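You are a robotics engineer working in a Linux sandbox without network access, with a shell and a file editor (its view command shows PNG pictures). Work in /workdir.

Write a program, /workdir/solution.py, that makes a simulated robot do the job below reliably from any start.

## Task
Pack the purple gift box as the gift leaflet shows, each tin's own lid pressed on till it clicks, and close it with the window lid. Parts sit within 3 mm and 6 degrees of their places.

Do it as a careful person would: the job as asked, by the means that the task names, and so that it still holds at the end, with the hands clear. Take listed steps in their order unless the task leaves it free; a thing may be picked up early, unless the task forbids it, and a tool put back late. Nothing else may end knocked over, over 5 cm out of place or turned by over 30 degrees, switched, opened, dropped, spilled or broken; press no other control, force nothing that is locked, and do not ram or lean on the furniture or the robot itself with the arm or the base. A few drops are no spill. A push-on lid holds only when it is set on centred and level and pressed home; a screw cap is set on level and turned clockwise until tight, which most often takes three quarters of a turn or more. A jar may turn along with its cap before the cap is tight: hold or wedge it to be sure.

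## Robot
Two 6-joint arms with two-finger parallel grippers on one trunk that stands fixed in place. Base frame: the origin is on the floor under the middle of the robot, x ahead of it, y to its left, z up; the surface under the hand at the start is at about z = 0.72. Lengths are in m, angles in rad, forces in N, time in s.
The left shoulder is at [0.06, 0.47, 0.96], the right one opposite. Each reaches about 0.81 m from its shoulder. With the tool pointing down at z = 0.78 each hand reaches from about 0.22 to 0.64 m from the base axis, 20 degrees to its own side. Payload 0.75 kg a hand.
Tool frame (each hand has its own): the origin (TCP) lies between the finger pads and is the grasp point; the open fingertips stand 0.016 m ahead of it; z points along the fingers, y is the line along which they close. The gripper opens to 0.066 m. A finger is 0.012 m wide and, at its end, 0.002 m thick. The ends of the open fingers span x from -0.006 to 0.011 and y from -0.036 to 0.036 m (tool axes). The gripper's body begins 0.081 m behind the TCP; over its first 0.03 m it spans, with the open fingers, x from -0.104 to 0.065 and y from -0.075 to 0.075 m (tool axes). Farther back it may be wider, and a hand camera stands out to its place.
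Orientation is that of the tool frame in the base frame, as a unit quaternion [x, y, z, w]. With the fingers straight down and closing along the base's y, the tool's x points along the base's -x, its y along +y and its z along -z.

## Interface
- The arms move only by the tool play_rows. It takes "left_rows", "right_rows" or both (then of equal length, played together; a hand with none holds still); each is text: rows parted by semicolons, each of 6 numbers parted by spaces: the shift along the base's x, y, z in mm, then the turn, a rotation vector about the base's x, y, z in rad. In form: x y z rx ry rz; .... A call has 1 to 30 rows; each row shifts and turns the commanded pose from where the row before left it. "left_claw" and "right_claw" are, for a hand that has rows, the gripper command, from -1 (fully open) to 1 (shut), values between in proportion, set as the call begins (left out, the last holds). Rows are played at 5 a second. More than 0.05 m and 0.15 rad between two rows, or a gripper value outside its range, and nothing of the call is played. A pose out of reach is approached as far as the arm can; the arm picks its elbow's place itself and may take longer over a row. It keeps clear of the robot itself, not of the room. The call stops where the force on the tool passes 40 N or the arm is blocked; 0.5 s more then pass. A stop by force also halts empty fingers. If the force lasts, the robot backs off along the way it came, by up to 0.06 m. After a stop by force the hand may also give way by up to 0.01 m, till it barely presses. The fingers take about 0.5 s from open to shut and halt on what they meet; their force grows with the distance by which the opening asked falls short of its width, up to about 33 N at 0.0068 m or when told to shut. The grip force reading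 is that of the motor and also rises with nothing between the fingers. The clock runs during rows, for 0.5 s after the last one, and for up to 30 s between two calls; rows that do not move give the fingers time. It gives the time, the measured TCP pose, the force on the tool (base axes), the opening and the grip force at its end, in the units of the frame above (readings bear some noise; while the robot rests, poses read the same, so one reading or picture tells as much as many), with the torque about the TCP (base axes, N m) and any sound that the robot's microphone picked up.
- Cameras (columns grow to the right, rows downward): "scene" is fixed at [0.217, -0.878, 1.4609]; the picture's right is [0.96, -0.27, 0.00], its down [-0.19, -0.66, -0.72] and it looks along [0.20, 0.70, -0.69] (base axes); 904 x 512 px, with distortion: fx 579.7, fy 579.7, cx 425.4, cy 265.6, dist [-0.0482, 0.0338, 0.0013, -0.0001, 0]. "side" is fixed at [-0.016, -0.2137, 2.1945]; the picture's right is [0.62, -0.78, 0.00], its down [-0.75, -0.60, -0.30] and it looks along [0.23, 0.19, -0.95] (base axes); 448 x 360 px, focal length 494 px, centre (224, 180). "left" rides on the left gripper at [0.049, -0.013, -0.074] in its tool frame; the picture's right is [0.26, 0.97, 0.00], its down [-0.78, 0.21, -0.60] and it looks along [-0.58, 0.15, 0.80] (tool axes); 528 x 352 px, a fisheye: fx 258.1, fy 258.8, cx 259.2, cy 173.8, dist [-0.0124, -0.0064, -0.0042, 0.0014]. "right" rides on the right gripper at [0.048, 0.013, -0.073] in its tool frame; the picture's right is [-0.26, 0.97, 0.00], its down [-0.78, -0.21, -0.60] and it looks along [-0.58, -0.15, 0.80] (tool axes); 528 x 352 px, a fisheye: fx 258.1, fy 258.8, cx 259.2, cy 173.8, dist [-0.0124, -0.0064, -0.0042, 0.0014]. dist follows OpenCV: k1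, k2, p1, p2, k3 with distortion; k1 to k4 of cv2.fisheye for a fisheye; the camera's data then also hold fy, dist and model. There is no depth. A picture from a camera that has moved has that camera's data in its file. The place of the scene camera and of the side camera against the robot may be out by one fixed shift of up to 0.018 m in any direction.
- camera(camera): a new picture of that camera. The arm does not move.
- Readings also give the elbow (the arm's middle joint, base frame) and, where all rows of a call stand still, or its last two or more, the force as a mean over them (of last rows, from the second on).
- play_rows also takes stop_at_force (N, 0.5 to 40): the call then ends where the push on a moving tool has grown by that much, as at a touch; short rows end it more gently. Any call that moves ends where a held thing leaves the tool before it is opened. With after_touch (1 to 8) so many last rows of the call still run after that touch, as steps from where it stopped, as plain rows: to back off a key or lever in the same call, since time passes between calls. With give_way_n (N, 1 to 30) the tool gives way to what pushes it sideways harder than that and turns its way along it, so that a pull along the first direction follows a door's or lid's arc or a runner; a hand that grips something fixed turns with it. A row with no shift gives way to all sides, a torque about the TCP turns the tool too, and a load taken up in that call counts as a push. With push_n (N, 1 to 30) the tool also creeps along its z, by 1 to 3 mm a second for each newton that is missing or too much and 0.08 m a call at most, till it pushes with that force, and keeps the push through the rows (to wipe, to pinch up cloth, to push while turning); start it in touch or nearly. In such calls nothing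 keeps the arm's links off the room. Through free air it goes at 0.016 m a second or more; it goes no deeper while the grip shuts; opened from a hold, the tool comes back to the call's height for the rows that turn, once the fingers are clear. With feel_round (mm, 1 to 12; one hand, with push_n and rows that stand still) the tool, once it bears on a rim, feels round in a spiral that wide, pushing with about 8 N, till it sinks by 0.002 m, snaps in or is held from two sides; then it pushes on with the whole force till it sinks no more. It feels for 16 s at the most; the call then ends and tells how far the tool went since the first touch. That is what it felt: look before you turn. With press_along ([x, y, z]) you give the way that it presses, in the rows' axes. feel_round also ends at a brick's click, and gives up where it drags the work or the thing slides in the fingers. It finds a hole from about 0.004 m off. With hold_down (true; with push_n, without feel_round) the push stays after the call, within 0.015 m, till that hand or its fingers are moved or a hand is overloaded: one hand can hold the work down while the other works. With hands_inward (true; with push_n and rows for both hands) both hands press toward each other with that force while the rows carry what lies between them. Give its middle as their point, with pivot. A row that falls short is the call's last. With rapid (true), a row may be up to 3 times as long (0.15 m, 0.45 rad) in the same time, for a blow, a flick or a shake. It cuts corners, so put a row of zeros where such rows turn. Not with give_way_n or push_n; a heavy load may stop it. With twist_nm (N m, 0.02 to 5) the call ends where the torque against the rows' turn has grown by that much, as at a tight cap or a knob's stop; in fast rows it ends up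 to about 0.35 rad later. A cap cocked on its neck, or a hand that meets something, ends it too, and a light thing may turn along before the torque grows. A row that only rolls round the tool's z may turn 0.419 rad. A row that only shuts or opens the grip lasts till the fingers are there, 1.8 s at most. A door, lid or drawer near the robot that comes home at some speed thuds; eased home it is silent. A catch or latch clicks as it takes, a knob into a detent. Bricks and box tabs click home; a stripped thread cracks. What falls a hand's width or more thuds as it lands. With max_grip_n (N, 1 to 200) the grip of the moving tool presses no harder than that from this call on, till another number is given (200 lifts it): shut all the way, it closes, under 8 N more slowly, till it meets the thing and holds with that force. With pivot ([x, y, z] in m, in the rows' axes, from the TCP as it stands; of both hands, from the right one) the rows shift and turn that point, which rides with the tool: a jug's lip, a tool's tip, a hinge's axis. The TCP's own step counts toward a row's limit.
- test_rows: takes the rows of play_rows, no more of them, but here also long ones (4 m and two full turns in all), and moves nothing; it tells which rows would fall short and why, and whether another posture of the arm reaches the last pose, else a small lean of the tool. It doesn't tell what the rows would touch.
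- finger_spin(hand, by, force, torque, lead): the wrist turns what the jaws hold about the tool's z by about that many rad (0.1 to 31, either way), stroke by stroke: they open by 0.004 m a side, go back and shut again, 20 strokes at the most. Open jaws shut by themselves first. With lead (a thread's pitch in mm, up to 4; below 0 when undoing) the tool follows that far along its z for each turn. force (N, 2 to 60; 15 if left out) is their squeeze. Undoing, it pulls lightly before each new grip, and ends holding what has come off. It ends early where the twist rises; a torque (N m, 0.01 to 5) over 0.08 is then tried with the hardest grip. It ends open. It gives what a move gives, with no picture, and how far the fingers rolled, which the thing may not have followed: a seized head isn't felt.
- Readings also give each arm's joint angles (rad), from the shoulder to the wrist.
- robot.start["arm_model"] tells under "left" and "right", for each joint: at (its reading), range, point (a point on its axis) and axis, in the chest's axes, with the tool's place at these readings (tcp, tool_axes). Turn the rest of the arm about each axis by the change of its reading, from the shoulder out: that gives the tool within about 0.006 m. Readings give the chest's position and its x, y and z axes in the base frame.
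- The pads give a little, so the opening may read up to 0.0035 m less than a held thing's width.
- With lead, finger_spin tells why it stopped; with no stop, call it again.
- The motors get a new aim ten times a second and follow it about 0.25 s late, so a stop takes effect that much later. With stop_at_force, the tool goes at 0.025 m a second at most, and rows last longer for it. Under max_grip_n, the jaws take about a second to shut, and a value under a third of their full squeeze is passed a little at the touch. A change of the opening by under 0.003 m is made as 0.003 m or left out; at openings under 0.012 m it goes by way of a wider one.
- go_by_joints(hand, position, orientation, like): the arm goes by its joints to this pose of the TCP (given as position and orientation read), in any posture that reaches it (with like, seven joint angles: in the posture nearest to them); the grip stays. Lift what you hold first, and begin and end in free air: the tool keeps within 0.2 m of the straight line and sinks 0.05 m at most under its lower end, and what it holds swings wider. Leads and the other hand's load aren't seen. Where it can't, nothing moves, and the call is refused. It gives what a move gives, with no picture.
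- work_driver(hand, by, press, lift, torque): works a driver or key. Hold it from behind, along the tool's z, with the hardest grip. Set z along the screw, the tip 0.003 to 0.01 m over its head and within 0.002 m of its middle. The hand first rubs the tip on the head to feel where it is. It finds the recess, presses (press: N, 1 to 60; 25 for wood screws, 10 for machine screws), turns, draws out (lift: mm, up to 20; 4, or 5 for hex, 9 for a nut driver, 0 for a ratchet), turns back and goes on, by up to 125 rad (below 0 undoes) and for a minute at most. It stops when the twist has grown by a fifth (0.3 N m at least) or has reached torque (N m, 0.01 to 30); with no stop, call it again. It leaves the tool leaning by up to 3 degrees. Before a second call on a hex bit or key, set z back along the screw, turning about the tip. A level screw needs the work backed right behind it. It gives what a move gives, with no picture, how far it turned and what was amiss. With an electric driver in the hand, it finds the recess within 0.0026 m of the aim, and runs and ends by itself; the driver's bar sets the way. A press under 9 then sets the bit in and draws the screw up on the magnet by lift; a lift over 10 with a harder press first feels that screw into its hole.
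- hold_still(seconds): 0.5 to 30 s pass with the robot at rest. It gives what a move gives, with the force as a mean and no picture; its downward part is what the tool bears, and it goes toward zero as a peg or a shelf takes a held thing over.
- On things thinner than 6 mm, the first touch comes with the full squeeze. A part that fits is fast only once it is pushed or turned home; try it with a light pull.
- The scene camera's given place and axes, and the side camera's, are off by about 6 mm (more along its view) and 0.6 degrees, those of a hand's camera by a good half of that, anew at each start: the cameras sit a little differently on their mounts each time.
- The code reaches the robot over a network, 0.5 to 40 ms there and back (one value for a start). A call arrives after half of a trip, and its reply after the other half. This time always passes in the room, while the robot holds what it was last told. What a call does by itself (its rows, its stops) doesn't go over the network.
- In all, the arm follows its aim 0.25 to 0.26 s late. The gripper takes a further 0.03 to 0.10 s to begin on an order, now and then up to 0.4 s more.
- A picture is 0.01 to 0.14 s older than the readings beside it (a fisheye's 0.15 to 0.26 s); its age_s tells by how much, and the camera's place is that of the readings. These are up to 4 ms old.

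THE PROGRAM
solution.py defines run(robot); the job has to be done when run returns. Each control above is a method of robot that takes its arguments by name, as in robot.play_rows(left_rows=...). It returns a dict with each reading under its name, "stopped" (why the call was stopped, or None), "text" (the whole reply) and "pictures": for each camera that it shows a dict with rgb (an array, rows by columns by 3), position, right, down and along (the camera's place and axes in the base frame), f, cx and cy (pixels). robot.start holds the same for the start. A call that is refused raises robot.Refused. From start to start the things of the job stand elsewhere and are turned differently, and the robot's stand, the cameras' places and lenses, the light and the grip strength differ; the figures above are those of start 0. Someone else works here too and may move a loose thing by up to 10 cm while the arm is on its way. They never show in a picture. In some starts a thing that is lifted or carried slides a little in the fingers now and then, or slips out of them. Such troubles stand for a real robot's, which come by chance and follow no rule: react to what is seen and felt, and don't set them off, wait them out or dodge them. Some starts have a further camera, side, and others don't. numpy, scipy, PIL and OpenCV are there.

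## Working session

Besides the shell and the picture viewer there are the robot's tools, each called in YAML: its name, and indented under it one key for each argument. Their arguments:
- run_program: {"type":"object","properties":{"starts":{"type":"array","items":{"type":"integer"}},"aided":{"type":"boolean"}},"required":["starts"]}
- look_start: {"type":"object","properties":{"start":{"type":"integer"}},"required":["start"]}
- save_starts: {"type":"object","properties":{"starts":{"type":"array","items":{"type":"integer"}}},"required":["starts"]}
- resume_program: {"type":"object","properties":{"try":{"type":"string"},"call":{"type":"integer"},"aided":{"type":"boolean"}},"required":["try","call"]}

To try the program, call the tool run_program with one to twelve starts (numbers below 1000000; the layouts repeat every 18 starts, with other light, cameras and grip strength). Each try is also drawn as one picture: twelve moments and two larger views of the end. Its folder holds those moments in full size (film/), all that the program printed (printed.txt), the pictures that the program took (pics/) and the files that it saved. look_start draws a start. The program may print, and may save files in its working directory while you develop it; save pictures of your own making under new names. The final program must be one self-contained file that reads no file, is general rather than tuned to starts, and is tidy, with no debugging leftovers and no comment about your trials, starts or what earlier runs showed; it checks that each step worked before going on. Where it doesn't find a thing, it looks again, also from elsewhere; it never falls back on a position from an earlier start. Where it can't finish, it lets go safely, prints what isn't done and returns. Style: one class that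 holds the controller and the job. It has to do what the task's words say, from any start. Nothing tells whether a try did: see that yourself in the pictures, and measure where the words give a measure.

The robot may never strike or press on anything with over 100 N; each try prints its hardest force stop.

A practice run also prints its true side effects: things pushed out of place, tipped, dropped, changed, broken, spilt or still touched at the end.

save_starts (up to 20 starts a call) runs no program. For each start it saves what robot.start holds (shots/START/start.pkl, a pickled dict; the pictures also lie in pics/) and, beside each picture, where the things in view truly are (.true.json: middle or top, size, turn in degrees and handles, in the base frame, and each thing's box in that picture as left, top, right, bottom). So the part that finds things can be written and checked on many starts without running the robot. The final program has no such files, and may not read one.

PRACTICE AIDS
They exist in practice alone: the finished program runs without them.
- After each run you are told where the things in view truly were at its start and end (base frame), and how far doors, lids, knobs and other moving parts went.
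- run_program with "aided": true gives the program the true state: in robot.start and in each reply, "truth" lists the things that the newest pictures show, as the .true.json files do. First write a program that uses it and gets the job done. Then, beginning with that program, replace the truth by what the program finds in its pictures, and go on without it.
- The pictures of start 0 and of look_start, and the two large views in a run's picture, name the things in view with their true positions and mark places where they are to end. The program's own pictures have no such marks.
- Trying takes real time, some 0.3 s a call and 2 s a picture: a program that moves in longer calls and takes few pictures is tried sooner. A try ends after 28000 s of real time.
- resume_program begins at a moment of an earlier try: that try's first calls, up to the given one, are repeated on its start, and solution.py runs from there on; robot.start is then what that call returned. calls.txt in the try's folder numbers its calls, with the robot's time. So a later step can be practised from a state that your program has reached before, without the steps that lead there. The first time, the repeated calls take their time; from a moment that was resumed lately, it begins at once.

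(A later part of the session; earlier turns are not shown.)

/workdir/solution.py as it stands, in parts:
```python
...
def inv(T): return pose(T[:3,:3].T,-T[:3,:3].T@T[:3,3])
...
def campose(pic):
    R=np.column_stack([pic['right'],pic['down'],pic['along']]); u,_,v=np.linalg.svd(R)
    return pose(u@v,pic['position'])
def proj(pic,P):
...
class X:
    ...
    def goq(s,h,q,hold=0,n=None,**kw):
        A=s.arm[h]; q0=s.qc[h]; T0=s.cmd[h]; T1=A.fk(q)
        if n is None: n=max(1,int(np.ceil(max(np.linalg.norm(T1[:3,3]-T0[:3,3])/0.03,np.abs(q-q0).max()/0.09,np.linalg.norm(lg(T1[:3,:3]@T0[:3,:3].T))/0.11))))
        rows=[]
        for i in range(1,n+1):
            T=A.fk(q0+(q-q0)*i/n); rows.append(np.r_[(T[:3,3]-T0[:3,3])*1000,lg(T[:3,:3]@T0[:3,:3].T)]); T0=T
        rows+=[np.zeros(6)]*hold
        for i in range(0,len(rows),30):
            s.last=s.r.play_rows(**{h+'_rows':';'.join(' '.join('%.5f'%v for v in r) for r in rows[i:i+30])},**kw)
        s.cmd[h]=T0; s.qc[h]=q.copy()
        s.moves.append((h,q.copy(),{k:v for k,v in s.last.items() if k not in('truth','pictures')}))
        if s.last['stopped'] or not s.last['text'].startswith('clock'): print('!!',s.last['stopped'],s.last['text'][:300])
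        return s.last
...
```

run_program:
  starts: [0]

```text
start 0: the program ran to its end; ended at 96 s after 119 calls; force stops 0; side effects: none; picture: runs/006_start0/film.png
truly, at the start (base frame, m): purple gift box middle [0.42, -0.05, 0.73], turned -90.0 degrees; gold gift candle middle [0.443, -0.395, 0.745], turned -90.0 degrees; black gift candle middle [0.319, -0.49, 0.739], turned -24.0 degrees; silver gift candle middle [0.548, -0.405, 0.745], turned 174.0 degrees; red tea light cup middle [0.244, 0.38, 0.734], turned 129.0 degrees; tea light refill middle [0.386, 0.367, 0.74], turned -26.0 degrees; red tea light cup middle [0.272, 0.281, 0.734], turned 0.0 degrees; tea light refill middle [0.359, 0.261, 0.74], turned 125.0 degrees; red tea light cup middle [0.316, 0.335, 0.734], turned -179.0 degrees; tea light refill middle [0.369, 0.161, 0.74], turned 92.0 degrees; red tea light cup middle [0.283, 0.139, 0.734], turned -111.0 degrees; tea light refill middle [0.369, 0.098, 0.737], turned 106.0 degrees; pink wax melt middle [0.441, -0.225, 0.735], turned 0.0 degrees; green wax melt middle [0.35, -0.199, 0.735], turned -180.0 degrees; orange wax melt middle [0.611, -0.232, 0.73], turned 97.0 degrees; blue match tube middle [0.271, -0.274, 0.747], turned -26.0 degrees
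truly, at the end (base frame, m): purple gift box middle [0.42, -0.05, 0.73], turned -90.0 degrees; gold gift candle middle [0.443, -0.395, 0.745], turned -90.0 degrees; black gift candle middle [0.319, -0.49, 0.739], turned -24.0 degrees; silver gift candle middle [0.548, -0.405, 0.745], turned 174.0 degrees; red tea light cup middle [0.244, 0.38, 0.734], turned 129.0 degrees; tea light refill middle [0.386, 0.367, 0.74], turned -26.0 degrees; red tea light cup middle [0.272, 0.281, 0.734], turned 0.0 degrees; tea light refill middle [0.359, 0.261, 0.74], turned 125.0 degrees; red tea light cup middle [0.316, 0.335, 0.734], turned -179.0 degrees; tea light refill middle [0.369, 0.161, 0.74], turned 92.0 degrees; red tea light cup middle [0.283, 0.139, 0.734], turned -111.0 degrees; tea light refill middle [0.369, 0.098, 0.737], turned 106.0 degrees; pink wax melt middle [0.441, -0.225, 0.735], turned 0.0 degrees; green wax melt middle [0.35, -0.199, 0.735], turned -180.0 degrees; orange wax melt middle [0.611, -0.232, 0.73], turned 97.0 degrees; blue match tube middle [0.271, -0.274, 0.747], turned -26.0 degrees
0 1.0 lever 0.55 [ 0.   0.   0.   0.2 -0.1  0.   0.   0.   1.2  0.   1.2  1. ] [0.8, -0.1, 1.5]
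0 -1.0 lever 0.55 [ 0.   0.   0.   0.   0.   0.  -0.7 -0.7 -1.7  0.  -1.5 -0.4] [-5.8, -4.7, 1.3]
1 4.0 lever 0.57 [0.5 1.4 3.  5.5 2.9 3.8 4.8 5.  0.7 5.6 1.7 9.1 0.1 2.8] [-3.2, -1.7, 3.9]
1 -4.0 lever 0.57 [ 0.5  0.   0.7  0.   0.   0.  -0.2 -1.6 -0.4 -0.2 -0.4 -2.5 -3.1 -7. ] [11.8, 9.5, -4.0]
2 2.0 lever 0.44 [-0.5  1.8  0.7 -0.7  6.1  3.2  1.7  2.1  1.7  0.   0.   6.   0.3  1.4] [2.2, 1.9, -5.5]
2 -2.0 lever 0.44 [ 1.4 -0.3 -4.8  0.   0.   0.  -4.2 -7.4 -2.1 -1.5  0.   0.1  0.  -1.2] [3.8, 5.2, -4.8]
3 2.0 lever 0.17 [1.7 0.  0.  6.1 0.  0.  0.  0. ] [0.7, 1.2, -4.9]
3 -2.0 lever 0.17 [ 0.   0.   0.  -0.2 -2.9  0.   0.  -3.4] [4.7, 4.6, -4.6]
4 2.0 lever 0.20 [ 0.   0.   0.   6.3  0.7  0.   0.  -0.3  7.3  0.7] [0.7, 1.6, -6.0]
4 -2.0 lever 0.20 [  0.    0.   -3.1   0.1  -1.2 -11.    0.1   0.   -1.4  -0.4] [4.4, 2.6, -4.0]
[0. 0. 0.]
```

```bash
cd /workdir; mkdir -p src; cat > src/a_head.py <<'E'
"""Packs the candle gift box as its leaflet shows and closes it with the window lid."""
import cv2
import numpy as np
from scipy.ndimage import map_coordinates
from scipy.spatial.transform import Rotation

HANDS = ("left", "right")
UP = np.array([0.0, 0.0, 1.0])
TABLE = 0.72
MAT = 0.006
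TIP = 0.016
OPEN = 0.066

# The box, in its own frame: x along the rows, y toward the tins, z = 0 on top of the insert.
INSERT = TABLE + 0.0125
POCKETS = np.array([[x, 0.0442, 0.0287] for x in (-0.069, 0.0, 0.069)]
                   + [[x, -0.0118, 0.0212] for x in (-0.0765, -0.0255, 0.0255, 0.0765)]
                   + [[x, -0.0557, 0.0156] for x in (-0.0765, -0.0255, 0.0255, 0.0765)])

# Half the width of each joint's friction band (rad).
FRICTION = np.array([0.0022, 0.018, 0.006, 0.002, 0.004, 0.003])


def turn(vector):
    return cv2.Rodrigues(np.asarray(vector, float))[0]


def turn_of(matrix):
    return Rotation.from_matrix(matrix).as_rotvec()


def frame(matrix, origin):
    result = np.eye(4)
    result[:3, :3], result[:3, 3] = matrix, origin
    return result


def flat(x, y, z, yaw=0.0):
    return frame(turn([0, 0, yaw]), [x, y, z])


def inverse(pose):
    return frame(pose[:3, :3].T, -pose[:3, :3].T @ pose[:3, 3])


def apply(pose, points):
    return np.asarray(points) @ pose[:3, :3].T + pose[:3, 3]


def nudged(pose, step):
    """The pose shifted and turned about its own origin, along the base's axes."""
    return frame(turn(step[3:]) @ pose[:3, :3], pose[:3, 3] + step[:3])


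def difference(a, b):
    return np.r_[a[:3, 3] - b[:3, 3], turn_of(a[:3, :3] @ b[:3, :3].T)]


def yaw_of(pose):
    return np.arctan2(pose[1, 0], pose[0, 0])


def wrap(angle, period=2 * np.pi):
    return (angle + period / 2) % period - period / 2


def skew(v):
    return np.array([[0, -v[2], v[1]], [v[2], 0, -v[0]], [-v[1], v[0], 0]])


def attitude(yaw, lean):
    """Tool axes with level jaws, the fingers leaning from straight down toward the given yaw."""
    cy, sy, cl, sl = np.cos(yaw), np.sin(yaw), np.cos(lean), np.sin(lean)
    return np.array([[-cy * cl, -sy, cy * sl], [-sy * cl, cy, sy * sl], [-sl, 0, -cl]])


def ring(count):
    angles = np.arange(count) * 2 * np.pi / count
    return np.c_[np.cos(angles), np.sin(angles), np.zeros(count)]


def pixels(view, points):
    """Where points of the base frame show in a picture."""
    p = apply(inverse(view["pose"]), points)
    x, y, z = p[..., 0], p[..., 1], p[..., 2]
    k = view.get("dist", np.zeros(5))
    if view.get("model") == "fisheye":
        r = np.hypot(x, y) + 1e-12
        t = np.arctan2(r, z)
        t2 = np.minimum(t * t, 2.0)
        s = t * (1 + t2 * (k[0] + t2 * (k[1] + t2 * (k[2] + t2 * k[3])))) / r
        a, b = x * s, y * s
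    else:
        x, y = x / np.maximum(z, 1e-3), y / np.maximum(z, 1e-3)
        r2 = np.minimum(x * x + y * y, 1.5)
        s = 1 + r2 * (k[0] + r2 * (k[1] + r2 * k[4]))
        a = x * s + 2 * k[2] * x * y + k[3] * (r2 + 2 * x * x)
        b = y * s + k[2] * (r2 + 2 * y * y) + 2 * k[3] * x * y
    return np.stack([view["f"] * a + view["cx"], view.get("fy", view["f"]) * b + view["cy"]], -1)


def sample(image, uv):
    """The image's values at the given places, zero outside it."""
    uv = np.clip(uv, -50, 2000).astype(np.float32)
    grid = uv.reshape(len(uv), -1, 2)
    values = cv2.remap(image, grid[..., 0], grid[..., 1], cv2.INTER_LINEAR)
    return values.reshape(uv.shape[:-1] + image.shape[2:])


def plane(pose, half_x, half_y, step):
    """A grid of points on the xy plane of a frame; rows run along y, columns along x."""
    nx, ny = int(round(half_x / step)), int(round(half_y / step))
    x, y = np.meshgrid(np.arange(-nx, nx + 1) * step, np.arange(-ny, ny + 1) * step)
    return apply(pose, np.stack([x, y, 0 * x], -1))


class Packer:
    def __init__(self, robot):
        self.robot = robot
        self.reading = robot.start
        self.links, self.command, self.aim, self.bias, self.heading = {}, {}, {}, {}, {}
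        self.errors = {hand: np.zeros(12) for hand in HANDS}
        self.sightings = []
        self.box_places = []
        self.box = None
        for hand in HANDS:
            self.read_links(hand)
            self.adopt_command(hand)

E
cat > src/b_arm.py <<'E'
    # ---------------------------------------------------------------- kinematics

    def read_links(self, hand):
        model = self.robot.start["arm_model"][hand]
        used = [0, 1, 3, 4, 5, 6]
        chest = np.array(self.robot.start["chest position"]).round(3)
        points = np.array(model["point"])[used] + chest
        tcp = np.array(model["tcp"]) + chest
        axes, at = np.array(model["axis"])[used], np.array(model["at"])[used]
        upper, fore, last = points[2] - points[1], points[4] - points[2], tcp - points[4]
        side = np.cross(UP, points[4] - points[1])
        signs = np.sign((axes * [UP, side, side, fore, side, last]).sum(1))
        lengths = np.linalg.norm([upper, fore, last], axis=1)
        out = np.cross(side, UP) / np.linalg.norm(side)
        self.links[hand] = dict(
            shoulder=points[1], lengths=lengths, signs=signs,
            crook=np.arctan2(upper @ out, upper[2]) - at[1] * signs[1],
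            limits=np.sort(np.array(model["range"])[used] * signs[:, None], axis=1))

    def forward(self, hand, q, at=None):
        """The tool's pose at the joint angles q, and the Jacobian of the TCP or of another point."""
        link = self.links[hand]
        waist = turn([0, 0, q[0]])
        fore = waist @ turn([0, q[1] + q[2], 0])
        rolled = fore @ turn([0, 0, q[3]])
        tool = rolled @ turn([0, q[4], 0]) @ turn([0, 0, q[5]])
        upper = q[1] + link["crook"]
        elbow = link["shoulder"] + link["lengths"][0] * (waist @ [np.sin(upper), 0, np.cos(upper)])
        wrist = elbow + link["lengths"][1] * fore[:, 2]
        tcp = wrist + link["lengths"][2] * tool[:, 2]
        axes = np.array([UP, waist[:, 1], waist[:, 1], fore[:, 2], rolled[:, 1], tool[:, 2]])
        origins = np.array([link["shoulder"], link["shoulder"], elbow, wrist, wrist, wrist])
        return frame(tool, tcp), np.r_[np.cross(axes, (tcp if at is None else at) - origins).T, axes.T]

    def solve(self, hand, pose):
        """Joint angles for a tool pose (elbow up), and how far the wrist is from the shoulder."""
        link = self.links[hand]
        a, b, c = link["lengths"]
        wrist = pose[:3, 3] - c * pose[:3, 2] - link["shoulder"]
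        span = np.linalg.norm(wrist)
        bend = np.arccos(np.clip((span ** 2 - a * a - b * b) / (2 * a * b), -1, 1))
        waist = np.arctan2(wrist[1], wrist[0])
        upper = np.arctan2(np.hypot(*wrist[:2]), wrist[2]) - np.arctan2(b * np.sin(bend), a + b * np.cos(bend))
        m = (turn([0, 0, waist]) @ turn([0, upper + bend, 0])).T @ pose[:3, :3]
        q = [waist, upper - link["crook"], bend + link["crook"], np.arctan2(m[1, 2], m[0, 2]),
             np.arccos(np.clip(m[2, 2], -1, 1)), np.arctan2(m[2, 1], -m[2, 0])]
        return np.array(q), span

    def joints_for(self, hand, pose):
        """The joint readings at which the tool truly has this pose."""
        return self.solve(hand, pose)[0] - self.errors[hand][:6]

    def slack(self, hand, pose):
        """Positive where the pose is well within reach: the least margin, in metres of stretch."""
        q, span = self.solve(hand, pose)
        q = q - self.errors[hand][:6]
        limits = self.links[hand]["limits"]
        spare = min(np.min(q - limits[:, 0]), np.min(limits[:, 1] - q)) - 0.08
        spare = min(spare, 1.3 - abs(q[3]), q[4] - 0.3)
        return min(self.links[hand]["lengths"][:2].sum() - 0.008 - span, span - 0.2, spare * 0.2)

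    def read_tool(self, hand):
        axes = Rotation.from_quat(self.reading[hand + "_orientation"]).as_matrix()
        return frame(axes, self.reading[hand + "_position"])

    def joints(self, hand):
        return self.solve(hand, self.read_tool(hand))[0]

    def tool(self, hand):
        """The true pose of the tool."""
        return self.forward(hand, self.joints(hand) + self.errors[hand][:6])[0]

    # ---------------------------------------------------------------- motion

    def band(self, hand, q):
        """Middle and half width of the lead that the command needs over the joints to move them."""
        lever = -self.forward(hand, q)[1][2, 1]
        half = FRICTION.copy()
        half[1] *= 0.25 + 0.75 * lever / 0.55
        return np.array([0, -half[1], 0, 0, 0, 0]), half

    def adopt_command(self, hand):
        """Takes the arm's present pose as its commanded one, as after a stop."""
        self.command[hand] = self.read_tool(hand)
        self.aim[hand] = self.joints(hand)
        self.bias[hand] = np.zeros(6)
        self.heading[hand] = np.zeros(6)

    def play(self, hand, aims, **options):
        """Plays one row for each set of commanded joint angles; False if the arm was stopped."""
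        for first in range(0, len(aims), 30):
            rows = []
            for aim in aims[first:first + 30]:
                pose = self.forward(hand, aim)[0]
                step = difference(pose, self.command[hand]) * [1000, 1000, 1000, 1, 1, 1]
                rows.append(" ".join("%.5f" % value for value in step))
                self.command[hand], self.aim[hand] = pose, aim
            self.reading = self.robot.play_rows(**{hand + "_rows": ";".join(rows)}, **options)
            if self.reading["stopped"]:
                self.adopt_command(hand)
                return False
        return True

    def spaced(self, hand, aims, stride):
        """The way through these joint aims, cut into rows of at most the given length."""
        rows, last = [], self.aim[hand]
        for aim in aims:
            jacobian = self.forward(hand, (last + aim) / 2)[1]
            step = jacobian @ (aim - last)
            count = max(np.linalg.norm(step[:3]) / stride, np.linalg.norm(step[3:]) / 0.125,
                        np.abs(aim - last).max() / 0.14, 1)
            count = int(np.ceil(count))
            rows += [last + (aim - last) * (i + 1) / count for i in range(count)]
            last = aim
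        return rows

    def follow(self, hand, path, stride=0.035, rest=0, learn=True, **options):
        """Moves through a list of joint readings, leading each joint by its friction."""
        start = last = self.joints(hand)
        heading, aims = self.heading[hand].copy(), []
        for q in path:
            moving = np.abs(q - last) > 0.0004
            heading[moving] = np.sign(q - last)[moving]
            middle, half = self.band(hand, q)
            aim = q + middle + heading * half + self.bias[hand]
            aim[2] = max(aim[2], self.links[hand]["crook"] + 0.17)
            aims.append(aim)
            last = q
        rows = self.spaced(hand, aims, stride)
        if not self.play(hand, rows + rows[-1:] * rest, **options):
            return False
        q = self.joints(hand)
        middle, half = self.band(hand, q)
        self.heading[hand] = heading
        if learn:
            self.bias[hand] = self.aim[hand] - q - middle - heading * half
        return True

    def line(self, hand, goal, start=None):
        """Joint readings along the straight way to a pose."""
        start = self.tool(hand) if start is None else start
        step = difference(goal, start)
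        count = int(np.ceil(max(np.linalg.norm(step[:3]) / 0.03, np.linalg.norm(step[3:]) / 0.12, 1)))
        return [self.joints_for(hand, nudged(start, step * (i + 1) / count)) for i in range(count)]

    def travel(self, hand, goal, height):
        """Rises to the height, crosses over by the joints and comes down on the goal."""
        here = self.tool(hand)
        first = self.raised(hand, here, height)
        second = self.raised(hand, goal, height)
        a, b = self.joints_for(hand, first), self.joints_for(hand, second)
        count = int(np.ceil(max(np.abs(b - a).max() / 0.12, np.linalg.norm(first[:3, 3] - second[:3, 3]) / 0.03, 1)))
        path = self.line(hand, first) if first[2, 3] > here[2, 3] + 0.002 else []
        for share in np.arange(1, count + 1) / count:
            q = a + (b - a) * share
            pose, jacobian = self.forward(hand, q + self.errors[hand][:6])
            q[1] += max(0, min(first[2, 3], second[2, 3]) - pose[2, 3]) / jacobian[2, 1]
            path.append(q)
        if second[2, 3] > goal[2, 3] + 0.002:
            path += self.line(hand, goal, second)
        return self.follow(hand, path, rest=1)

    def raised(self, hand, pose, height):
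        """The pose lifted to a height, and drawn in as far as the arm's reach calls for."""
        if pose[2, 3] >= height:
            return pose
        return self.drawn_in(hand, frame(pose[:3, :3], [*pose[:2, 3], height]))

    def drawn_in(self, hand, pose):
        link = self.links[hand]
        wrist = pose[:3, 3] - link["lengths"][2] * pose[:3, 2] - link["shoulder"]
        limit = np.sqrt((link["lengths"][:2].sum() - 0.009) ** 2 - wrist[2] ** 2)
        excess = max(0, 1 - limit / np.hypot(*wrist[:2]))
        return frame(pose[:3, :3], pose[:3, 3] - excess * wrist * [1, 1, 0])

    def settle(self, hand, goal, tolerance=0.0005, vertical=0.002, tries=5):
        """Corrects the tool's place till it is over the goal; gives the error that is left."""
        for attempt in range(tries + 1):
            error = difference(goal, self.tool(hand))
            near = np.hypot(*error[:2]) < tolerance and abs(error[2]) < vertical
            if attempt == tries or (near and np.linalg.norm(error[3:]) < 0.015):
                return error
            self.follow(hand, self.line(hand, goal), stride=0.012, rest=1)

    def grip(self, hand, width, force=None, rows=3):
        options = {hand + "_claw": float(np.clip(1 - 2 * width / OPEN, -1, 1))}
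        if force is not None:
            options["max_grip_n"] = force
        self.play(hand, [self.aim[hand]] * rows, **options)
        return self.reading[hand + "_opening"]

E
cat > src/c_box.py <<'E'
    # ---------------------------------------------------------------- cameras and calibration

    def look(self, camera):
        """A new picture, with the camera's true pose as far as it is known."""
        view = dict(self.robot.camera(camera=camera)["pictures"][camera], camera=camera)
        axes = np.column_stack([view["right"], view["down"], view["along"]])
        view["pose"] = frame(Rotation.from_matrix(axes).as_matrix(), view["position"])
        if camera in HANDS:
            view["joints"] = self.joints(camera)
            view["opening"] = self.reading[camera + "_opening"]
            view["mount"] = inverse(self.read_tool(camera)) @ view["pose"]
            view["tool"], view["pose"] = self.camera_pose(view)
        self.prepare(view)
        return view

    def camera_pose(self, view):
        errors = self.errors[view["camera"]]
        tool = self.forward(view["camera"], view["joints"] + errors[:6])[0]
        return tool, tool @ view["mount"] @ frame(turn(errors[9:]), errors[6:9])

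    def prepare(self, view):
        rgb = cv2.GaussianBlur(view["rgb"].astype(np.float32), (0, 0), 0.6)
        r, g, b = cv2.split(cv2.GaussianBlur(rgb, (0, 0), 0.7) + 4)
        view["smooth"] = rgb
        view["purple"] = ((r > 1.2 * g) & (b > 1.15 * g) & (b > 0.7 * r)).astype(np.float32)
        view["cream"] = ((g > 110) & (r > 0.93 * g) & (r < 1.25 * g) & (b > 0.62 * g)).astype(np.float32)

    def search_box(self, view, centre, span, yaws, heights=(0.0,)):
        """Matches the insert's pattern of pockets; gives the best score and pose."""
        step = 0.003
        spots = plane(np.eye(4), 0.135, 0.135, step)
        best = (0.0, None)
        for height in heights:
            grid = plane(flat(*centre[:2], INSERT + height), span + 0.135, span + 0.135, step)
            seen = sample(view["cream"] - view["purple"], pixels(view, grid))
            for yaw in yaws:
                local = spots @ turn([0, 0, yaw])
                card = (np.abs(local[..., 0]) < 0.103) & (np.abs(local[..., 1]) < 0.078)
                hole = (np.linalg.norm(local[..., None, :2] - POCKETS[:, :2], axis=-1) < POCKETS[:, 2]).any(-1)
                pattern = np.where(hole, -1 / hole.sum(), card / (card & ~hole).sum()).astype(np.float32)
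                scores = cv2.matchTemplate(seen, pattern, cv2.TM_CCORR) / 2
                row, column = np.unravel_index(scores.argmax(), scores.shape)
                if scores[row, column] > best[0]:
                    best = (scores[row, column], flat(*grid[row + len(spots) // 2, column + len(spots) // 2], yaw))
        return best

    @staticmethod
    def edge_profiles(view, image, points, tangents, outward, reach):
        """Slopes of an image across the given model edges, every half pixel out to the reach."""
        uv = pixels(view, points)
        along = pixels(view, points + 1e-4 * tangents) - uv
        normals = np.c_[along[:, 1], -along[:, 0]] / np.linalg.norm(along, axis=1)[:, None]
        normals *= np.sign((normals * (pixels(view, points + 1e-4 * outward) - uv)).sum(1))[:, None]
        offsets = np.arange(-reach - 1, reach + 1.01, 0.5)
        values = sample(image, uv[:, None] + offsets[:, None] * normals[:, None])
        inside = ((uv > reach + 2) & (uv < np.array(image.shape[1::-1]) - reach - 3)).all(1)
        return uv, normals, offsets[2:-2], values[:, 4:] - values[:, :-4], inside

    @staticmethod
    def peaks(offsets, slopes):
        k = slopes[:, 1:-1].argmax(1) + 1
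        rows = np.arange(len(k))
        a, b, c = slopes[rows, k - 1], slopes[rows, k], slopes[rows, k + 1]
        return offsets[k] + 0.25 * np.clip((a - c) / np.minimum(a - 2 * b + c, -1e-6), -1, 1), b

    @staticmethod
    def align(view, pose, points, targets, normals, scale, prior, spread):
        """Moves a pose till its points show on the edges found; gives it, the misses and their weight."""
        stiffness = np.diag((0.5 / np.asarray(spread)) ** 2)
        for _ in range(4):
            world = apply(pose, points)
            uv = pixels(view, world)
            misses = ((uv - targets) * normals).sum(1)
            pull = np.stack([((pixels(view, world + 1e-5 * e) - uv) * normals).sum(1) for e in np.eye(3)], 1) / 1e-5
            jacobian = np.c_[pull, np.cross(world - pose[:3, 3], pull)]
            weights = 1 / (1 + (misses / scale) ** 2) ** 2
            information = jacobian.T @ (jacobian * weights[:, None])
            step = np.linalg.solve(information + stiffness,
                                   stiffness @ difference(prior, pose) - jacobian.T @ (weights * misses))
            pose = nudged(pose, step)
        return pose, misses, information

    def fit_box(self, view, guess, spread, reaches=(7, 5, 3, 2, 2)):
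        """Fits the pockets' rims in a picture; gives the pose, its information and the edge count."""
        around = np.tile(ring(32), (len(POCKETS), 1))
        rims = np.repeat(POCKETS, 32, axis=0)
        points = rims * [1, 1, 0] + around * rims[:, 2:]
        green = np.ascontiguousarray(view["smooth"][..., 1])
        pose = guess
        for reach in reaches:
            outward = around @ pose[:3, :3].T
            world = apply(pose, points)
            uv, normals, offsets, slopes, good = self.edge_profiles(
                view, green, world, np.cross(pose[:3, 2], outward), outward, reach)
            shifts, strength = self.peaks(offsets, slopes)
            good &= (strength > 18) & (sample(view["purple"], pixels(view, world - 0.007 * outward)) > 0.5)
            if good.sum() < 20:
                return guess, np.zeros((6, 6)), 0
            targets = uv + shifts[:, None] * normals
            pose, misses, information = self.align(
                view, pose, points[good], targets[good], normals[good], reach / 2, guess, spread)
        return pose, information, int((np.abs(misses) < 0.7).sum())

    def add_sighting(self, view, pose, information):
        """Refines the arms' joint offsets, the cameras' mounts and the box's place with one more sighting."""
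        if not self.box_places:
            self.box_places.append(np.array([*pose[:2, 3], yaw_of(pose)]))
        arm = np.r_[np.c_[np.eye(3), -skew(pose[:3, 3] - view["tool"][:3, 3])], np.c_[np.zeros((3, 3)), np.eye(3)]]
        noise = np.linalg.inv(information + np.eye(6)) * 0.6 ** 2
        noise += arm @ np.diag(np.r_[[0.0003] * 3, [0.0015] * 3] ** 2) @ arm.T
        self.sightings.append(dict(
            camera=view["camera"], joints=view["joints"], mount=view["mount"], place=len(self.box_places) - 1,
            seen=inverse(view["pose"]) @ pose, whiten=np.linalg.inv(np.linalg.cholesky(noise))))
        self.adjust()

    def sighting_miss(self, sighting):
        """How a sighting disagrees with the present estimates, and how that changes with them."""
        hand = sighting["camera"]
        camera = self.camera_pose(sighting)[1]
        pose = camera @ sighting["seen"]
        x, y, yaw = self.box_places[sighting["place"]]
        jacobian = np.zeros((6, 24 + 3 * len(self.box_places)))
        first = 12 * HANDS.index(hand)
        jacobian[:, first:first + 6] = self.forward(hand, sighting["joints"] + self.errors[hand][:6], pose[:3, 3])[1]
        jacobian[:3, first + 6:first + 9] = jacobian[3:, first + 9:first + 12] = camera[:3, :3]
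        jacobian[:3, first + 9:first + 12] = -skew(pose[:3, 3] - camera[:3, 3]) @ camera[:3, :3]
        jacobian[[0, 1, 5], 24 + 3 * sighting["place"] + np.arange(3)] = -1
        return sighting["whiten"] @ difference(pose, flat(x, y, INSERT, yaw)), sighting["whiten"] @ jacobian

    def adjust(self):
        spread = np.array([0.02, 0.007, 0.007, 0.05, 0.01, 0.04, 0.003, 0.003, 0.006, 0.006, 0.006, 0.006])
        stiffness = np.r_[np.tile(spread ** -2, 2), np.ones(3 * len(self.box_places))]
        for _ in range(3):
            information = np.diag(stiffness)
            gradient = stiffness * np.r_[self.errors["left"], self.errors["right"], np.zeros(len(stiffness) - 24)]
            for sighting in self.sightings:
                miss, jacobian = self.sighting_miss(sighting)
                weight = 1 / max(1.0, np.linalg.norm(miss) / 4)
                information += weight * jacobian.T @ jacobian
                gradient += weight * jacobian.T @ miss
            self.covariance = np.linalg.inv(information)
            step = -self.covariance @ gradient
            for index, hand in enumerate(HANDS):
                self.errors[hand] = self.errors[hand] + step[12 * index:12 * index + 12]
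            self.box_places = list(np.array(self.box_places) + step[24:].reshape(-1, 3))
        x, y, yaw = self.box_places[-1]
        self.box = flat(x, y, INSERT, yaw)

    def viewpoint(self, hand, target, distance, swing, lean):
        """A pose from which the hand's camera sees the target clear of the fingers."""
        toward = target[:2] - self.links[hand]["shoulder"][:2]
        axes = attitude(np.arctan2(toward[1], toward[0]) + swing, lean)
        sight = axes @ [-0.25, 0, 0.97]
        tcp = target - distance * sight - axes @ [0.049, 0, -0.074]
        tcp[2] = max(tcp[2], TABLE + 0.12)
        return self.drawn_in(hand, frame(axes, tcp))

    def calibrate(self, hand):
        """Looks at the box from several sides to learn where the hand and its camera truly are."""
        for distance, swing, lean in ((0.27, 0.0, 0.1), (0.22, -1.3, -0.15), (0.2, -2.6, -0.5), (0.25, -1.5, 0.1),
                                      (0.2, -0.3, 0.4), (0.19, 0.2, -0.2), (0.22, 1.3, 0.0), (0.25, 2.6, -0.2),
                                      (0.2, 2.3, -0.55), (0.19, 0.7, 0.25)):
            goal = self.viewpoint(hand, self.box[:3, 3], distance, swing, lean)
            if self.slack(hand, goal) < 0:
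                continue
            self.travel(hand, goal, TABLE + 0.12)
            view = self.look(hand)
            score, guess = self.search_box(view, self.box[:3, 3], 0.05, yaw_of(self.box) + np.arange(-3, 4) * 0.04,
                                           (-0.012, 0, 0.012))
            if guess is None:
                continue
            pose, information, count = self.fit_box(view, guess, [0.02] * 3 + [0.05] * 3, (9, 7, 5, 3, 2, 2))
            if count > 110:
                self.add_sighting(view, pose, information)
            self.note("calib", hand, round(float(score), 2), count, difference(pose, self.box) * 1000)

E
cat > src/z_dev.py <<'E'

import pickle, time
np.set_printoptions(precision=1, suppress=True, linewidth=200)
class Dev(Packer):
    def __init__(s, robot):
        s.pics=[]; s.moves=[]; s.tag=''; s.truth=robot.start.get('truth'); s.lines=[]
        super().__init__(robot)
    def note(s,*a):
        s.lines.append('[%.0f] '%s.reading['clock']+' '.join(str(x) for x in a))
    def look(s,camera):
        rob=s.robot
        class W:
            def camera(_,camera):
                r=rob.camera(camera=camera); s.truth=r.get('truth'); return r
        s.robot=W()
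        try: v=super().look(camera)
        finally: s.robot=rob
        s.pics.append(dict({k:x for k,x in v.items() if k in('rgb','f','fy','cx','cy','dist','model','camera','pose','tool','joints','mount','opening')},tag=s.tag,truth=s.truth,clock=s.reading['clock'],box=s.box))
        s.note('pic',len(s.pics)-1,camera,s.tag)
        return v
    def play(s,hand,aims,**o):
        q0=s.joints(hand); ok=super().play(hand,aims,**o)
        s.moves.append((hand,q0,aims[-1],s.joints(hand),ok,{k:v for k,v in s.reading.items() if k not in('truth','pictures')},o))
        t=s.reading['text']
        if not ok or not t.startswith('clock') or 'sound' in t: s.note('!!',s.reading['stopped'],[l for l in t.split('\n') if not l.startswith(('left_','right_','chest','clock')) and 'joints allow' not in l])
        return ok
    def things(s,name): return [t for t in s.truth if name in t['name']]
    def save(s):
        pickle.dump(dict(pics=s.pics,moves=s.moves,errors=s.errors,links=s.links,start={k:v for k,v in s.robot.start.items() if k!='pictures'}),open('log.pkl','wb'))
        open('log.txt','w').write('\n'.join(s.lines)+'\n')
E
cat > src/x1.py <<'E'
def run(robot):
    s=Dev(robot)
    try: job(s)
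    finally: s.save()
def job(s):
    T0={t['name']+str(i):t for i,t in enumerate(s.truth)}
    b=s.things('box')[0]; s.box=flat(*b['centre'][:2],INSERT,np.radians(b['yaw']))
    park=lambda h: s.travel(h,frame(attitude(0,0),[0.33,0.47*(1 if h=='left' else -1),0.98]),0.9)
    T=s.read_tool('left'); s.reading=s.robot.go_by_joints(hand='left',position=[0.33,0.47,0.98],orientation=[0,1,0,0]); s.adopt_command('left')
    s.follow('right',s.line('right',nudged(s.tool('right'),np.array([-.0,-.05,.02,0,0,0]))),stop_at_force=0.5)
    for h in ('right','left'):
        s.tag='calib'; s.calibrate(h); s.note('errors',s.errors[h]*1000,np.sqrt(np.diag(s.covariance))[12*HANDS.index(h):][:12]*1000,'box',s.box_places, [round(np.linalg.norm(s.sighting_miss(x)[0]),1) for x in s.sightings])
        sg=1 if h=='left' else -1; s.tag='survey'
        for x,y in((0.36,0.2),(0.55,0.22),(0.58,0.42),(0.36,0.42)):
            s.travel(h,s.viewpoint(h,np.array([x,y*sg,TABLE]),0.27,0,0.1),0.86); s.look(h)
        for t in T0.values():
            if 'box' in t['name'] or t['centre'][1]*sg<0: continue
            c=np.array(t['centre']); s.tag='close '+t['name']
            d=c[:2]-s.links[h]['shoulder'][:2]; D=np.linalg.norm(d)
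            G=s.drawn_in(h,frame(attitude(np.arctan2(d[1],d[0]),np.clip((D-0.57)/0.2,0,0.5)),c+[0,0,t['size'][2]/2+0.045]))
            s.travel(h,G,0.83); s.look(h)
        if h=='left':
            s.tag='lid'
            for sw in(-2.4,-1.2,0,1.2,2.4):
                G=s.viewpoint(h,np.array([b['centre'][0]+0.12,b['centre'][1]+0.35,0.78]),0.17,sw,0.2 if abs(sw)<1.5 else -0.2)
                if s.slack(h,G)>0: s.travel(h,G,0.86); s.look(h)
        park(h); s.tag='fingers'
        for w in(0.045,0.025,0,0.066): s.grip(h,w); s.look(h)
    s.look('scene')
E
cat > build.sh <<'E'
#!/bin/bash
cd /workdir; cat src/[a-m]_*.py src/z_dev.py src/$1.py > solution.py; python3 -m py_compile solution.py
E
chmod +x build.sh; ./build.sh x1
```

```text
(no output)
```

run_program:
  starts: [0,5,16]
  aided: true

```text
start 0: the program ran to its end; ended at 174 s after 117 calls; force stops 0; side effects: none; picture: runs/007_start0/film.png
truly, at the start (base frame, m): purple gift box middle [0.42, -0.05, 0.73], turned -90.0 degrees; gold gift candle middle [0.443, -0.395, 0.745], turned -90.0 degrees; black gift candle middle [0.319, -0.49, 0.739], turned -24.0 degrees; silver gift candle middle [0.548, -0.405, 0.745], turned 174.0 degrees; red tea light cup middle [0.244, 0.38, 0.734], turned 129.0 degrees; tea light refill middle [0.386, 0.367, 0.74], turned -26.0 degrees; red tea light cup middle [0.272, 0.281, 0.734], turned 0.0 degrees; tea light refill middle [0.359, 0.261, 0.74], turned 125.0 degrees; red tea light cup middle [0.316, 0.335, 0.734], turned -179.0 degrees; tea light refill middle [0.369, 0.161, 0.74], turned 92.0 degrees; red tea light cup middle [0.283, 0.139, 0.734], turned -111.0 degrees; tea light refill middle [0.369, 0.098, 0.737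], turned 106.0 degrees; pink wax melt middle [0.441, -0.225, 0.735], turned 0.0 degrees; green wax melt middle [0.35, -0.199, 0.735], turned -180.0 degrees; orange wax melt middle [0.611, -0.232, 0.73], turned 97.0 degrees; blue match tube middle [0.271, -0.274, 0.747], turned -26.0 degrees
truly, at the end (base frame, m): purple gift box middle [0.42, -0.05, 0.73], turned -90.0 degrees; gold gift candle middle [0.443, -0.395, 0.745], turned -90.0 degrees; black gift candle middle [0.319, -0.49, 0.739], turned -24.0 degrees; silver gift candle middle [0.548, -0.405, 0.745], turned 174.0 degrees; red tea light cup middle [0.244, 0.38, 0.734], turned 129.0 degrees; tea light refill middle [0.386, 0.367, 0.74], turned -26.0 degrees; red tea light cup middle [0.272, 0.281, 0.734], turned 0.0 degrees; tea light refill middle [0.359, 0.261, 0.74], turned 125.0 degrees; red tea light cup middle [0.316, 0.335, 0.734], turned -179.0 degrees; tea light refill middle [0.369, 0.161, 0.74], turned 92.0 degrees; red tea light cup middle [0.283, 0.139, 0.734], turned -111.0 degrees; tea light refill middle [0.369, 0.098, 0.737], turned 106.0 degrees; pink wax melt middle [0.441, -0.225, 0.735], turned 0.0 degrees; green wax melt middle [0.35, -0.199, 0.735], turned -180.0 degrees; orange wax melt middle [0.611, -0.232, 0.73], turned 97.0 degrees; blue match tube middle [0.271, -0.274, 0.747], turned -26.0 degrees

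start 5: the program ran to its end; ended at 168 s after 117 calls; force stops 0; side effects: none; picture: runs/007_start5/film.png
truly, at the start (base frame, m): purple gift box middle [0.483, 0.055, 0.73], turned -93.0 degrees; gold gift candle middle [0.493, -0.295, 0.745], turned -90.0 degrees; black gift candle middle [0.465, -0.394, 0.739], turned -75.0 degrees; silver gift candle middle [0.61, -0.318, 0.745], turned 67.0 degrees; red tea light cup middle [0.302, 0.45, 0.734], turned 119.0 degrees; tea light refill middle [0.399, 0.489, 0.739], turned 49.0 degrees; red tea light cup middle [0.312, 0.385, 0.734], turned -2.0 degrees; tea light refill middle [0.381, 0.383, 0.74], turned -2.0 degrees; red tea light cup middle [0.31, 0.314, 0.734], turned -2.0 degrees; tea light refill middle [0.379, 0.312, 0.74], turned -2.0 degrees; red tea light cup middle [0.336, 0.237, 0.734], turned 50.0 degrees; tea light refill middle [0.404, 0.217, 0.74], turned -16.0 degrees; pink wax melt middle [0.491, -0.125, 0.735], turned 0.0 degrees; green wax melt middle [0.436, -0.098, 0.735], turned -21.0 degrees; orange wax melt middle [0.692, -0.181, 0.73], turned 30.0 degrees; blue match tube middle [0.344, -0.303, 0.747], turned -41.0 degrees
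truly, at the end (base frame, m): purple gift box middle [0.483, 0.055, 0.73], turned -93.0 degrees; gold gift candle middle [0.493, -0.295, 0.745], turned -90.0 degrees; black gift candle middle [0.465, -0.394, 0.739], turned -75.0 degrees; silver gift candle middle [0.61, -0.318, 0.745], turned 67.0 degrees; red tea light cup middle [0.302, 0.45, 0.734], turned 119.0 degrees; tea light refill middle [0.399, 0.489, 0.739], turned 49.0 degrees; red tea light cup middle [0.312, 0.385, 0.734], turned -2.0 degrees; tea light refill middle [0.381, 0.383, 0.74], turned -2.0 degrees; red tea light cup middle [0.31, 0.314, 0.734], turned -2.0 degrees; tea light refill middle [0.379, 0.312, 0.74], turned -2.0 degrees; red tea light cup middle [0.336, 0.237, 0.734], turned 50.0 degrees; tea light refill middle [0.404, 0.217, 0.74], turned -16.0 degrees; pink wax melt middle [0.491, -0.125, 0.735], turned 0.0 degrees; green wax melt middle [0.436, -0.098, 0.735], turned -21.0 degrees; orange wax melt middle [0.692, -0.181, 0.73], turned 30.0 degrees; blue match tube middle [0.344, -0.303, 0.747], turned -41.0 degrees

start 16: the program ran to its end; ended at 173 s after 117 calls; force stops 0; side effects: none; picture: runs/007_start16/film.png
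truly, at the start (base frame, m): purple gift box middle [0.597, -0.106, 0.73], turned 164.0 degrees; gold gift candle middle [0.572, -0.461, 0.745], turned 172.0 degrees; black gift candle middle [0.488, -0.484, 0.745], turned 98.0 degrees; silver gift candle middle [0.676, -0.459, 0.745], turned -93.0 degrees; red tea light cup middle [0.422, 0.302, 0.734], turned 0.0 degrees; tea light refill middle [0.491, 0.302, 0.74], turned 0.0 degrees; red tea light cup middle [0.39, 0.226, 0.733], turned 68.0 degrees; tea light refill middle [0.491, 0.231, 0.74], turned 0.0 degrees; red tea light cup middle [0.422, 0.16, 0.734], turned 0.0 degrees; tea light refill middle [0.491, 0.16, 0.74], turned 0.0 degrees; red tea light cup middle [0.422, 0.089, 0.734], turned 0.0 degrees; tea light refill middle [0.491, 0.089, 0.74], turned 0.0 degrees; pink wax melt middle [0.568, -0.266, 0.735], turned -13.0 degrees; green wax melt middle [0.508, -0.279, 0.735], turned -3.0 degrees; orange wax melt middle [0.706, -0.274, 0.735], turned -88.0 degrees; blue match tube middle [0.443, -0.316, 0.747], turned 121.0 degrees
truly, at the end (base frame, m): purple gift box middle [0.597, -0.106, 0.73], turned 164.0 degrees; gold gift candle middle [0.572, -0.461, 0.745], turned 172.0 degrees; black gift candle middle [0.488, -0.484, 0.745], turned 98.0 degrees; silver gift candle middle [0.676, -0.459, 0.745], turned -93.0 degrees; red tea light cup middle [0.422, 0.302, 0.734], turned 0.0 degrees; tea light refill middle [0.491, 0.302, 0.74], turned 0.0 degrees; red tea light cup middle [0.39, 0.226, 0.733], turned 68.0 degrees; tea light refill middle [0.491, 0.231, 0.74], turned 0.0 degrees; red tea light cup middle [0.422, 0.16, 0.734], turned 0.0 degrees; tea light refill middle [0.491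, 0.16, 0.74], turned 0.0 degrees; red tea light cup middle [0.422, 0.089, 0.734], turned 0.0 degrees; tea light refill middle [0.491, 0.089, 0.74], turned 0.0 degrees; pink wax melt middle [0.568, -0.266, 0.735], turned -13.0 degrees; green wax melt middle [0.508, -0.279, 0.735], turned -3.0 degrees; orange wax melt middle [0.706, -0.274, 0.735], turned -88.0 degrees; blue match tube middle [0.443, -0.316, 0.747], turned 121.0 degrees
```

```bash
cd /workdir; for d in $(ls -d runs/* | tail -3); do echo $d; grep -v '\] pic' $d/log.txt | cut -c1-330; done
```

```text
runs/007_start0
[2] !! stopped in row 1 (right hand): the force on the tool changed by as much as was asked; the commanded pose now lies on the row's line, as far along as the tool got ["stopped in row 1 (right hand): the force on the tool changed by as much as was asked; the commanded pose now lies on the row's line, as far along as the tool g
[5] calib right 0.85 338 [ 18.2  -1.9  -8.1 -12.5 -42.   23. ]
[8] calib right 0.78 292 [ 4.8  1.9 -1.   7.4 -2.6  9.5]
[12] calib right 0.74 304 [  1.4  -1.8   0.    5.3   4.3 -11.7]
[16] calib right 0.83 332 [-0.4 -0.4  0.2  0.7  2.4 -0.5]
[20] calib right 0.8 321 [ 0.3  0.1  0.6 -1.4 -1.1  2. ]
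[23] calib right 0.76 269 [-0.5  0.3  0.1  1.4 -0.6  1.6]
[26] calib right 0.76 309 [-0.1 -0.   0.2 -2.3 -4.7 -0.1]
[31] calib right 0.84 349 [-0.1  0.7 -0.   1.6 -2.2  0.6]
[34] calib right 0.74 293 [-0.1  0.3  0.1  1.4  2.3 -1.3]
[39] calib right 0.7 261 [ 0.4  0.3  0.1  1.   1.  -3.3]
[39] errors [-0.  -6.  -0.6 38.4 27.2 20.9 -3.7 -1.8 -8.6 -2.7  0.3  1.6] [20.   1.9  2.3  0.8  1.1  6.7  0.4  0.3  0.4  1.   3.6  4.8] box [array([ 0.4, -0. , -1.6])] [np.float64(2.4), np.float64(2.2), np.float64(1.9), np.float64(0.7), np.float64(1.3), np.float64(1.1), np.float64(1.8), np.float64(0.9), np.float64(1.0), np.float
[83] calib left 0.82 331 [  2.1  16.7  -5.8  54.   -5.3 -28.3]
[87] calib left 0.78 317 [-3.4 -2.5 -0.4  4.   6.9 -3.1]
[91] calib left 0.77 295 [ 1.7 -3.4  0.2  1.4  0.4  4.4]
[95] calib left 0.83 327 [-0.8  0.   0.2 -1.1  1.9  1.9]
[99] calib left 0.71 271 [ 1.1  1.3 -1.  -2.3 -6.5  2.5]
[102] calib left 0.69 248 [-0.3  0.6  0.1  5.   4.8  3.3]
[105] calib left 0.76 285 [ 0.1 -0.2 -0.3  2.3 -0.4  1.7]
[108] calib left 0.72 294 [ 0.1  0.2  0.1 -1.3  5.8  4.8]
[110] calib left 0.74 278 [-1.1 -0.2  0.5 -4.4 -1.6 -2.8]
[114] calib left 0.77 293 [-0.2  0.5  0.   4.1  1.1 -7.1]
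[114] errors [  3.6  -0.3  -4.  -31.5 -33.7 -33.5  -1.9  -1.2  -4.   -1.3  -1.3  -1.6] [0.7 2.  2.7 0.8 1.2 6.2 0.4 0.3 0.4 0.9 3.6 4.8] box [array([ 0.4, -0.1, -1.6])] [np.float64(2.3), np.float64(2.1), np.float64(2.3), np.float64(0.8), np.float64(2.2), np.float64(1.3), np.float64(1.7), np.float64(1.0), np.float64(1.2), np.floa
runs/007_start16
[2] !! stopped in row 1 (right hand): the force on the tool changed by as much as was asked; the commanded pose now lies on the row's line, as far along as the tool got ["stopped in row 1 (right hand): the force on the tool changed by as much as was asked; the commanded pose now lies on the row's line, as far along as the tool g
[5] calib right 0.8 337 [-3.6 16.2 -2.1 41.8 13.  -2.2]
[8] calib right 0.63 235 [  0.    0.1  -0.1   6.1 -10.1  17.5]
[12] calib right 0.74 286 [-0.9  0.2  0.2 -0.2  8.2 -7. ]
[16] calib right 0.68 269 [ 0.9 -0.6 -0.   0.8 -4.6 -2. ]
[20] calib right 0.69 292 [-1.3 -1.1 -0.3 -1.8 -0.4 -0.9]
[23] calib right 0.75 312 [-0.6 -0.3  0.1 -2.9  2.2  0.3]
[25] calib right 0.84 344 [ 1.1  0.9  0.6  2.6 -3.5  3.5]
[28] calib right 0.66 260 [-0.4 -0.2 -0.1  0.2  0.2  0.3]
[31] calib right 0.66 268 [-0.5 -1.1  0.  -0.5 -3.4 -2.1]
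[35] calib right 0.72 302 [ 0.1  0.1 -0.1  0.2  1.7 -1.7]
[35] errors [  0.6   8.2 -13.4 -39.1  19.    3.3   2.2   1.4  -4.5   0.6  -2.8  -2.7] [19.9  2.1  2.8  0.8  1.3  6.3  0.4  0.3  0.5  0.9  3.6  4.8] box [array([ 0.6, -0.1,  2.9])] [np.float64(1.4), np.float64(1.4), np.float64(1.5), np.float64(1.5), np.float64(1.6), np.float64(1.7), np.float64(2.9), np.float64(0.8), np.float64(2.
[79] calib left 0.74 324 [ -6.1   0.6  -1.9 -18.2  33.8 -19.5]
[82] calib left 0.44 192 [-2.8 -7.  -0.8 -4.4 -2.2 -8.7]
[87] calib left 0.58 213 [-2.2 -2.1 -1.9 -2.7  5.6  1.4]
[92] calib left 0.68 308 [-0.4  1.7  0.6  2.6  0.9  1.8]
[94] calib left 0.74 278 [-0.7 -1.1  0.8 -4.   4.3  0. ]
[98] calib left 0.62 227 [-0.9  0.3  0.6 -0.3 -0.6 -2.6]
[100] calib left 0.61 223 [ 1.5 -0.3  2.8 -1.8 -3.5  3.5]
[103] calib left 0.07 0 [  0.   0. -12.   0.   0.   0.]
[105] calib left 0.55 246 [-3.4 -2.4  0.1 -4.9  9.7 -8.4]
[111] calib left 0.42 181 [ 0.1 -0.4  0.7 -4.2 -1.4 -2.1]
[111] errors [-16.4   2.6  -0.1  39.7  -9.7 -32.8  -2.   -1.2  -4.1   2.6  -0.6  -1. ] [0.7 2.5 4.2 1.  2.  6.1 0.4 0.3 0.4 1.  3.6 4.8] box [array([ 0.6, -0.1,  2.9])] [np.float64(1.4), np.float64(1.3), np.float64(2.2), np.float64(1.9), np.float64(1.8), np.float64(2.2), np.float64(2.9), np.float64(0.9), np.float64(2.6), np.floa
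runs/007_start5
[2] !! stopped in row 1 (right hand): the force on the tool changed by as much as was asked; the commanded pose now lies on the row's line, as far along as the tool got ["stopped in row 1 (right hand): the force on the tool changed by as much as was asked; the commanded pose now lies on the row's line, as far along as the tool g
[5] calib right 0.76 315 [-9.1 19.4  2.3 50.5 24.3  0. ]
[8] calib right 0.68 297 [-2.9  0.4  0.6  2.4  5.2 20.8]
[12] calib right 0.72 298 [  0.8   0.7   0.8   9.3  16.1 -44.7]
[16] calib right 0.72 304 [ 0.  -1.7  1.1 -7.1 -3.8  3.9]
[20] calib right 0.77 308 [ -0.3   0.8   0.    5.1  -1.1 -10.3]
[22] calib right 0.8 339 [-2.3  0.3  0.3  1.7  2.6  5.5]
[25] calib right 0.77 315 [ 3.6  2.6  3.8 11.2 -7.9  3.7]
[28] calib right 0.66 301 [ 0.  -1.5 -0.4 -7.6  1.   8.7]
[30] calib right 0.74 284 [ 0.3  0.9  1.3  1.   2.9 -2.7]
[35] calib right 0.73 290 [-1.4 -0.3 -0.9  2.9  7.5 -5.2]
[35] errors [ -0.9   8.5 -11.  -47.4  26.1 -41.7   1.3  -1.1  -2.1  -0.1   1.6  -0.3] [19.7  2.4  3.6  0.8  1.6  6.3  0.4  0.3  0.5  0.9  3.6  4.8] box [array([ 0.5,  0. , -1.6])] [np.float64(3.9), np.float64(4.1), np.float64(2.2), np.float64(3.7), np.float64(1.7), np.float64(3.0), np.float64(13.0), np.float64(6.7), np.float64(4
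[80] calib left 0.73 281 [ -9.8  10.7  -2.7 -13.6  66.5 104.6]
[83] calib left 0.71 289 [-1.6  5.2  1.9 -1.1  3.3 11. ]
[88] calib left 0.7 255 [-0.7  0.4 -0.2  0.3  7.2  0.1]
[92] calib left 0.78 319 [-3.1 -0.1  0.9  3.6  9.2  7.2]
[96] calib left 0.7 259 [ 0.8  0.  -0.4 -5.3  4.9 -0.7]
[99] calib left 0.71 246 [ 0.1  1.4  0.3  2.4 -3.1  2.6]
[102] calib left 0.74 280 [-0.6 -0.4 -0.6 -0.4  4.   2.1]
[105] calib left 0.73 300 [-0.7 -0.3 -0.4 -4.2  4.2  4.2]
[107] calib left 0.7 286 [ 0.2 -1.   0.4 -7.8  1.9 -3. ]
[111] calib left 0.7 265 [ 0.7  0.9  0.2  2.9 -5.3 -4.2]
[111] errors [-30.3   8.4 -14.9  44.3 -34.   83.6  -0.5   3.8   2.6   3.9   0.1   2.6] [0.8 1.9 2.4 0.8 1.1 6.2 0.3 0.3 0.5 1.  3.6 4.8] box [array([ 0.5,  0. , -1.6])] [np.float64(3.9), np.float64(4.0), np.float64(1.9), np.float64(3.8), np.float64(2.4), np.float64(2.8), np.float64(12.7), np.float64(6.8), np.float64(4.0), np.flo
```

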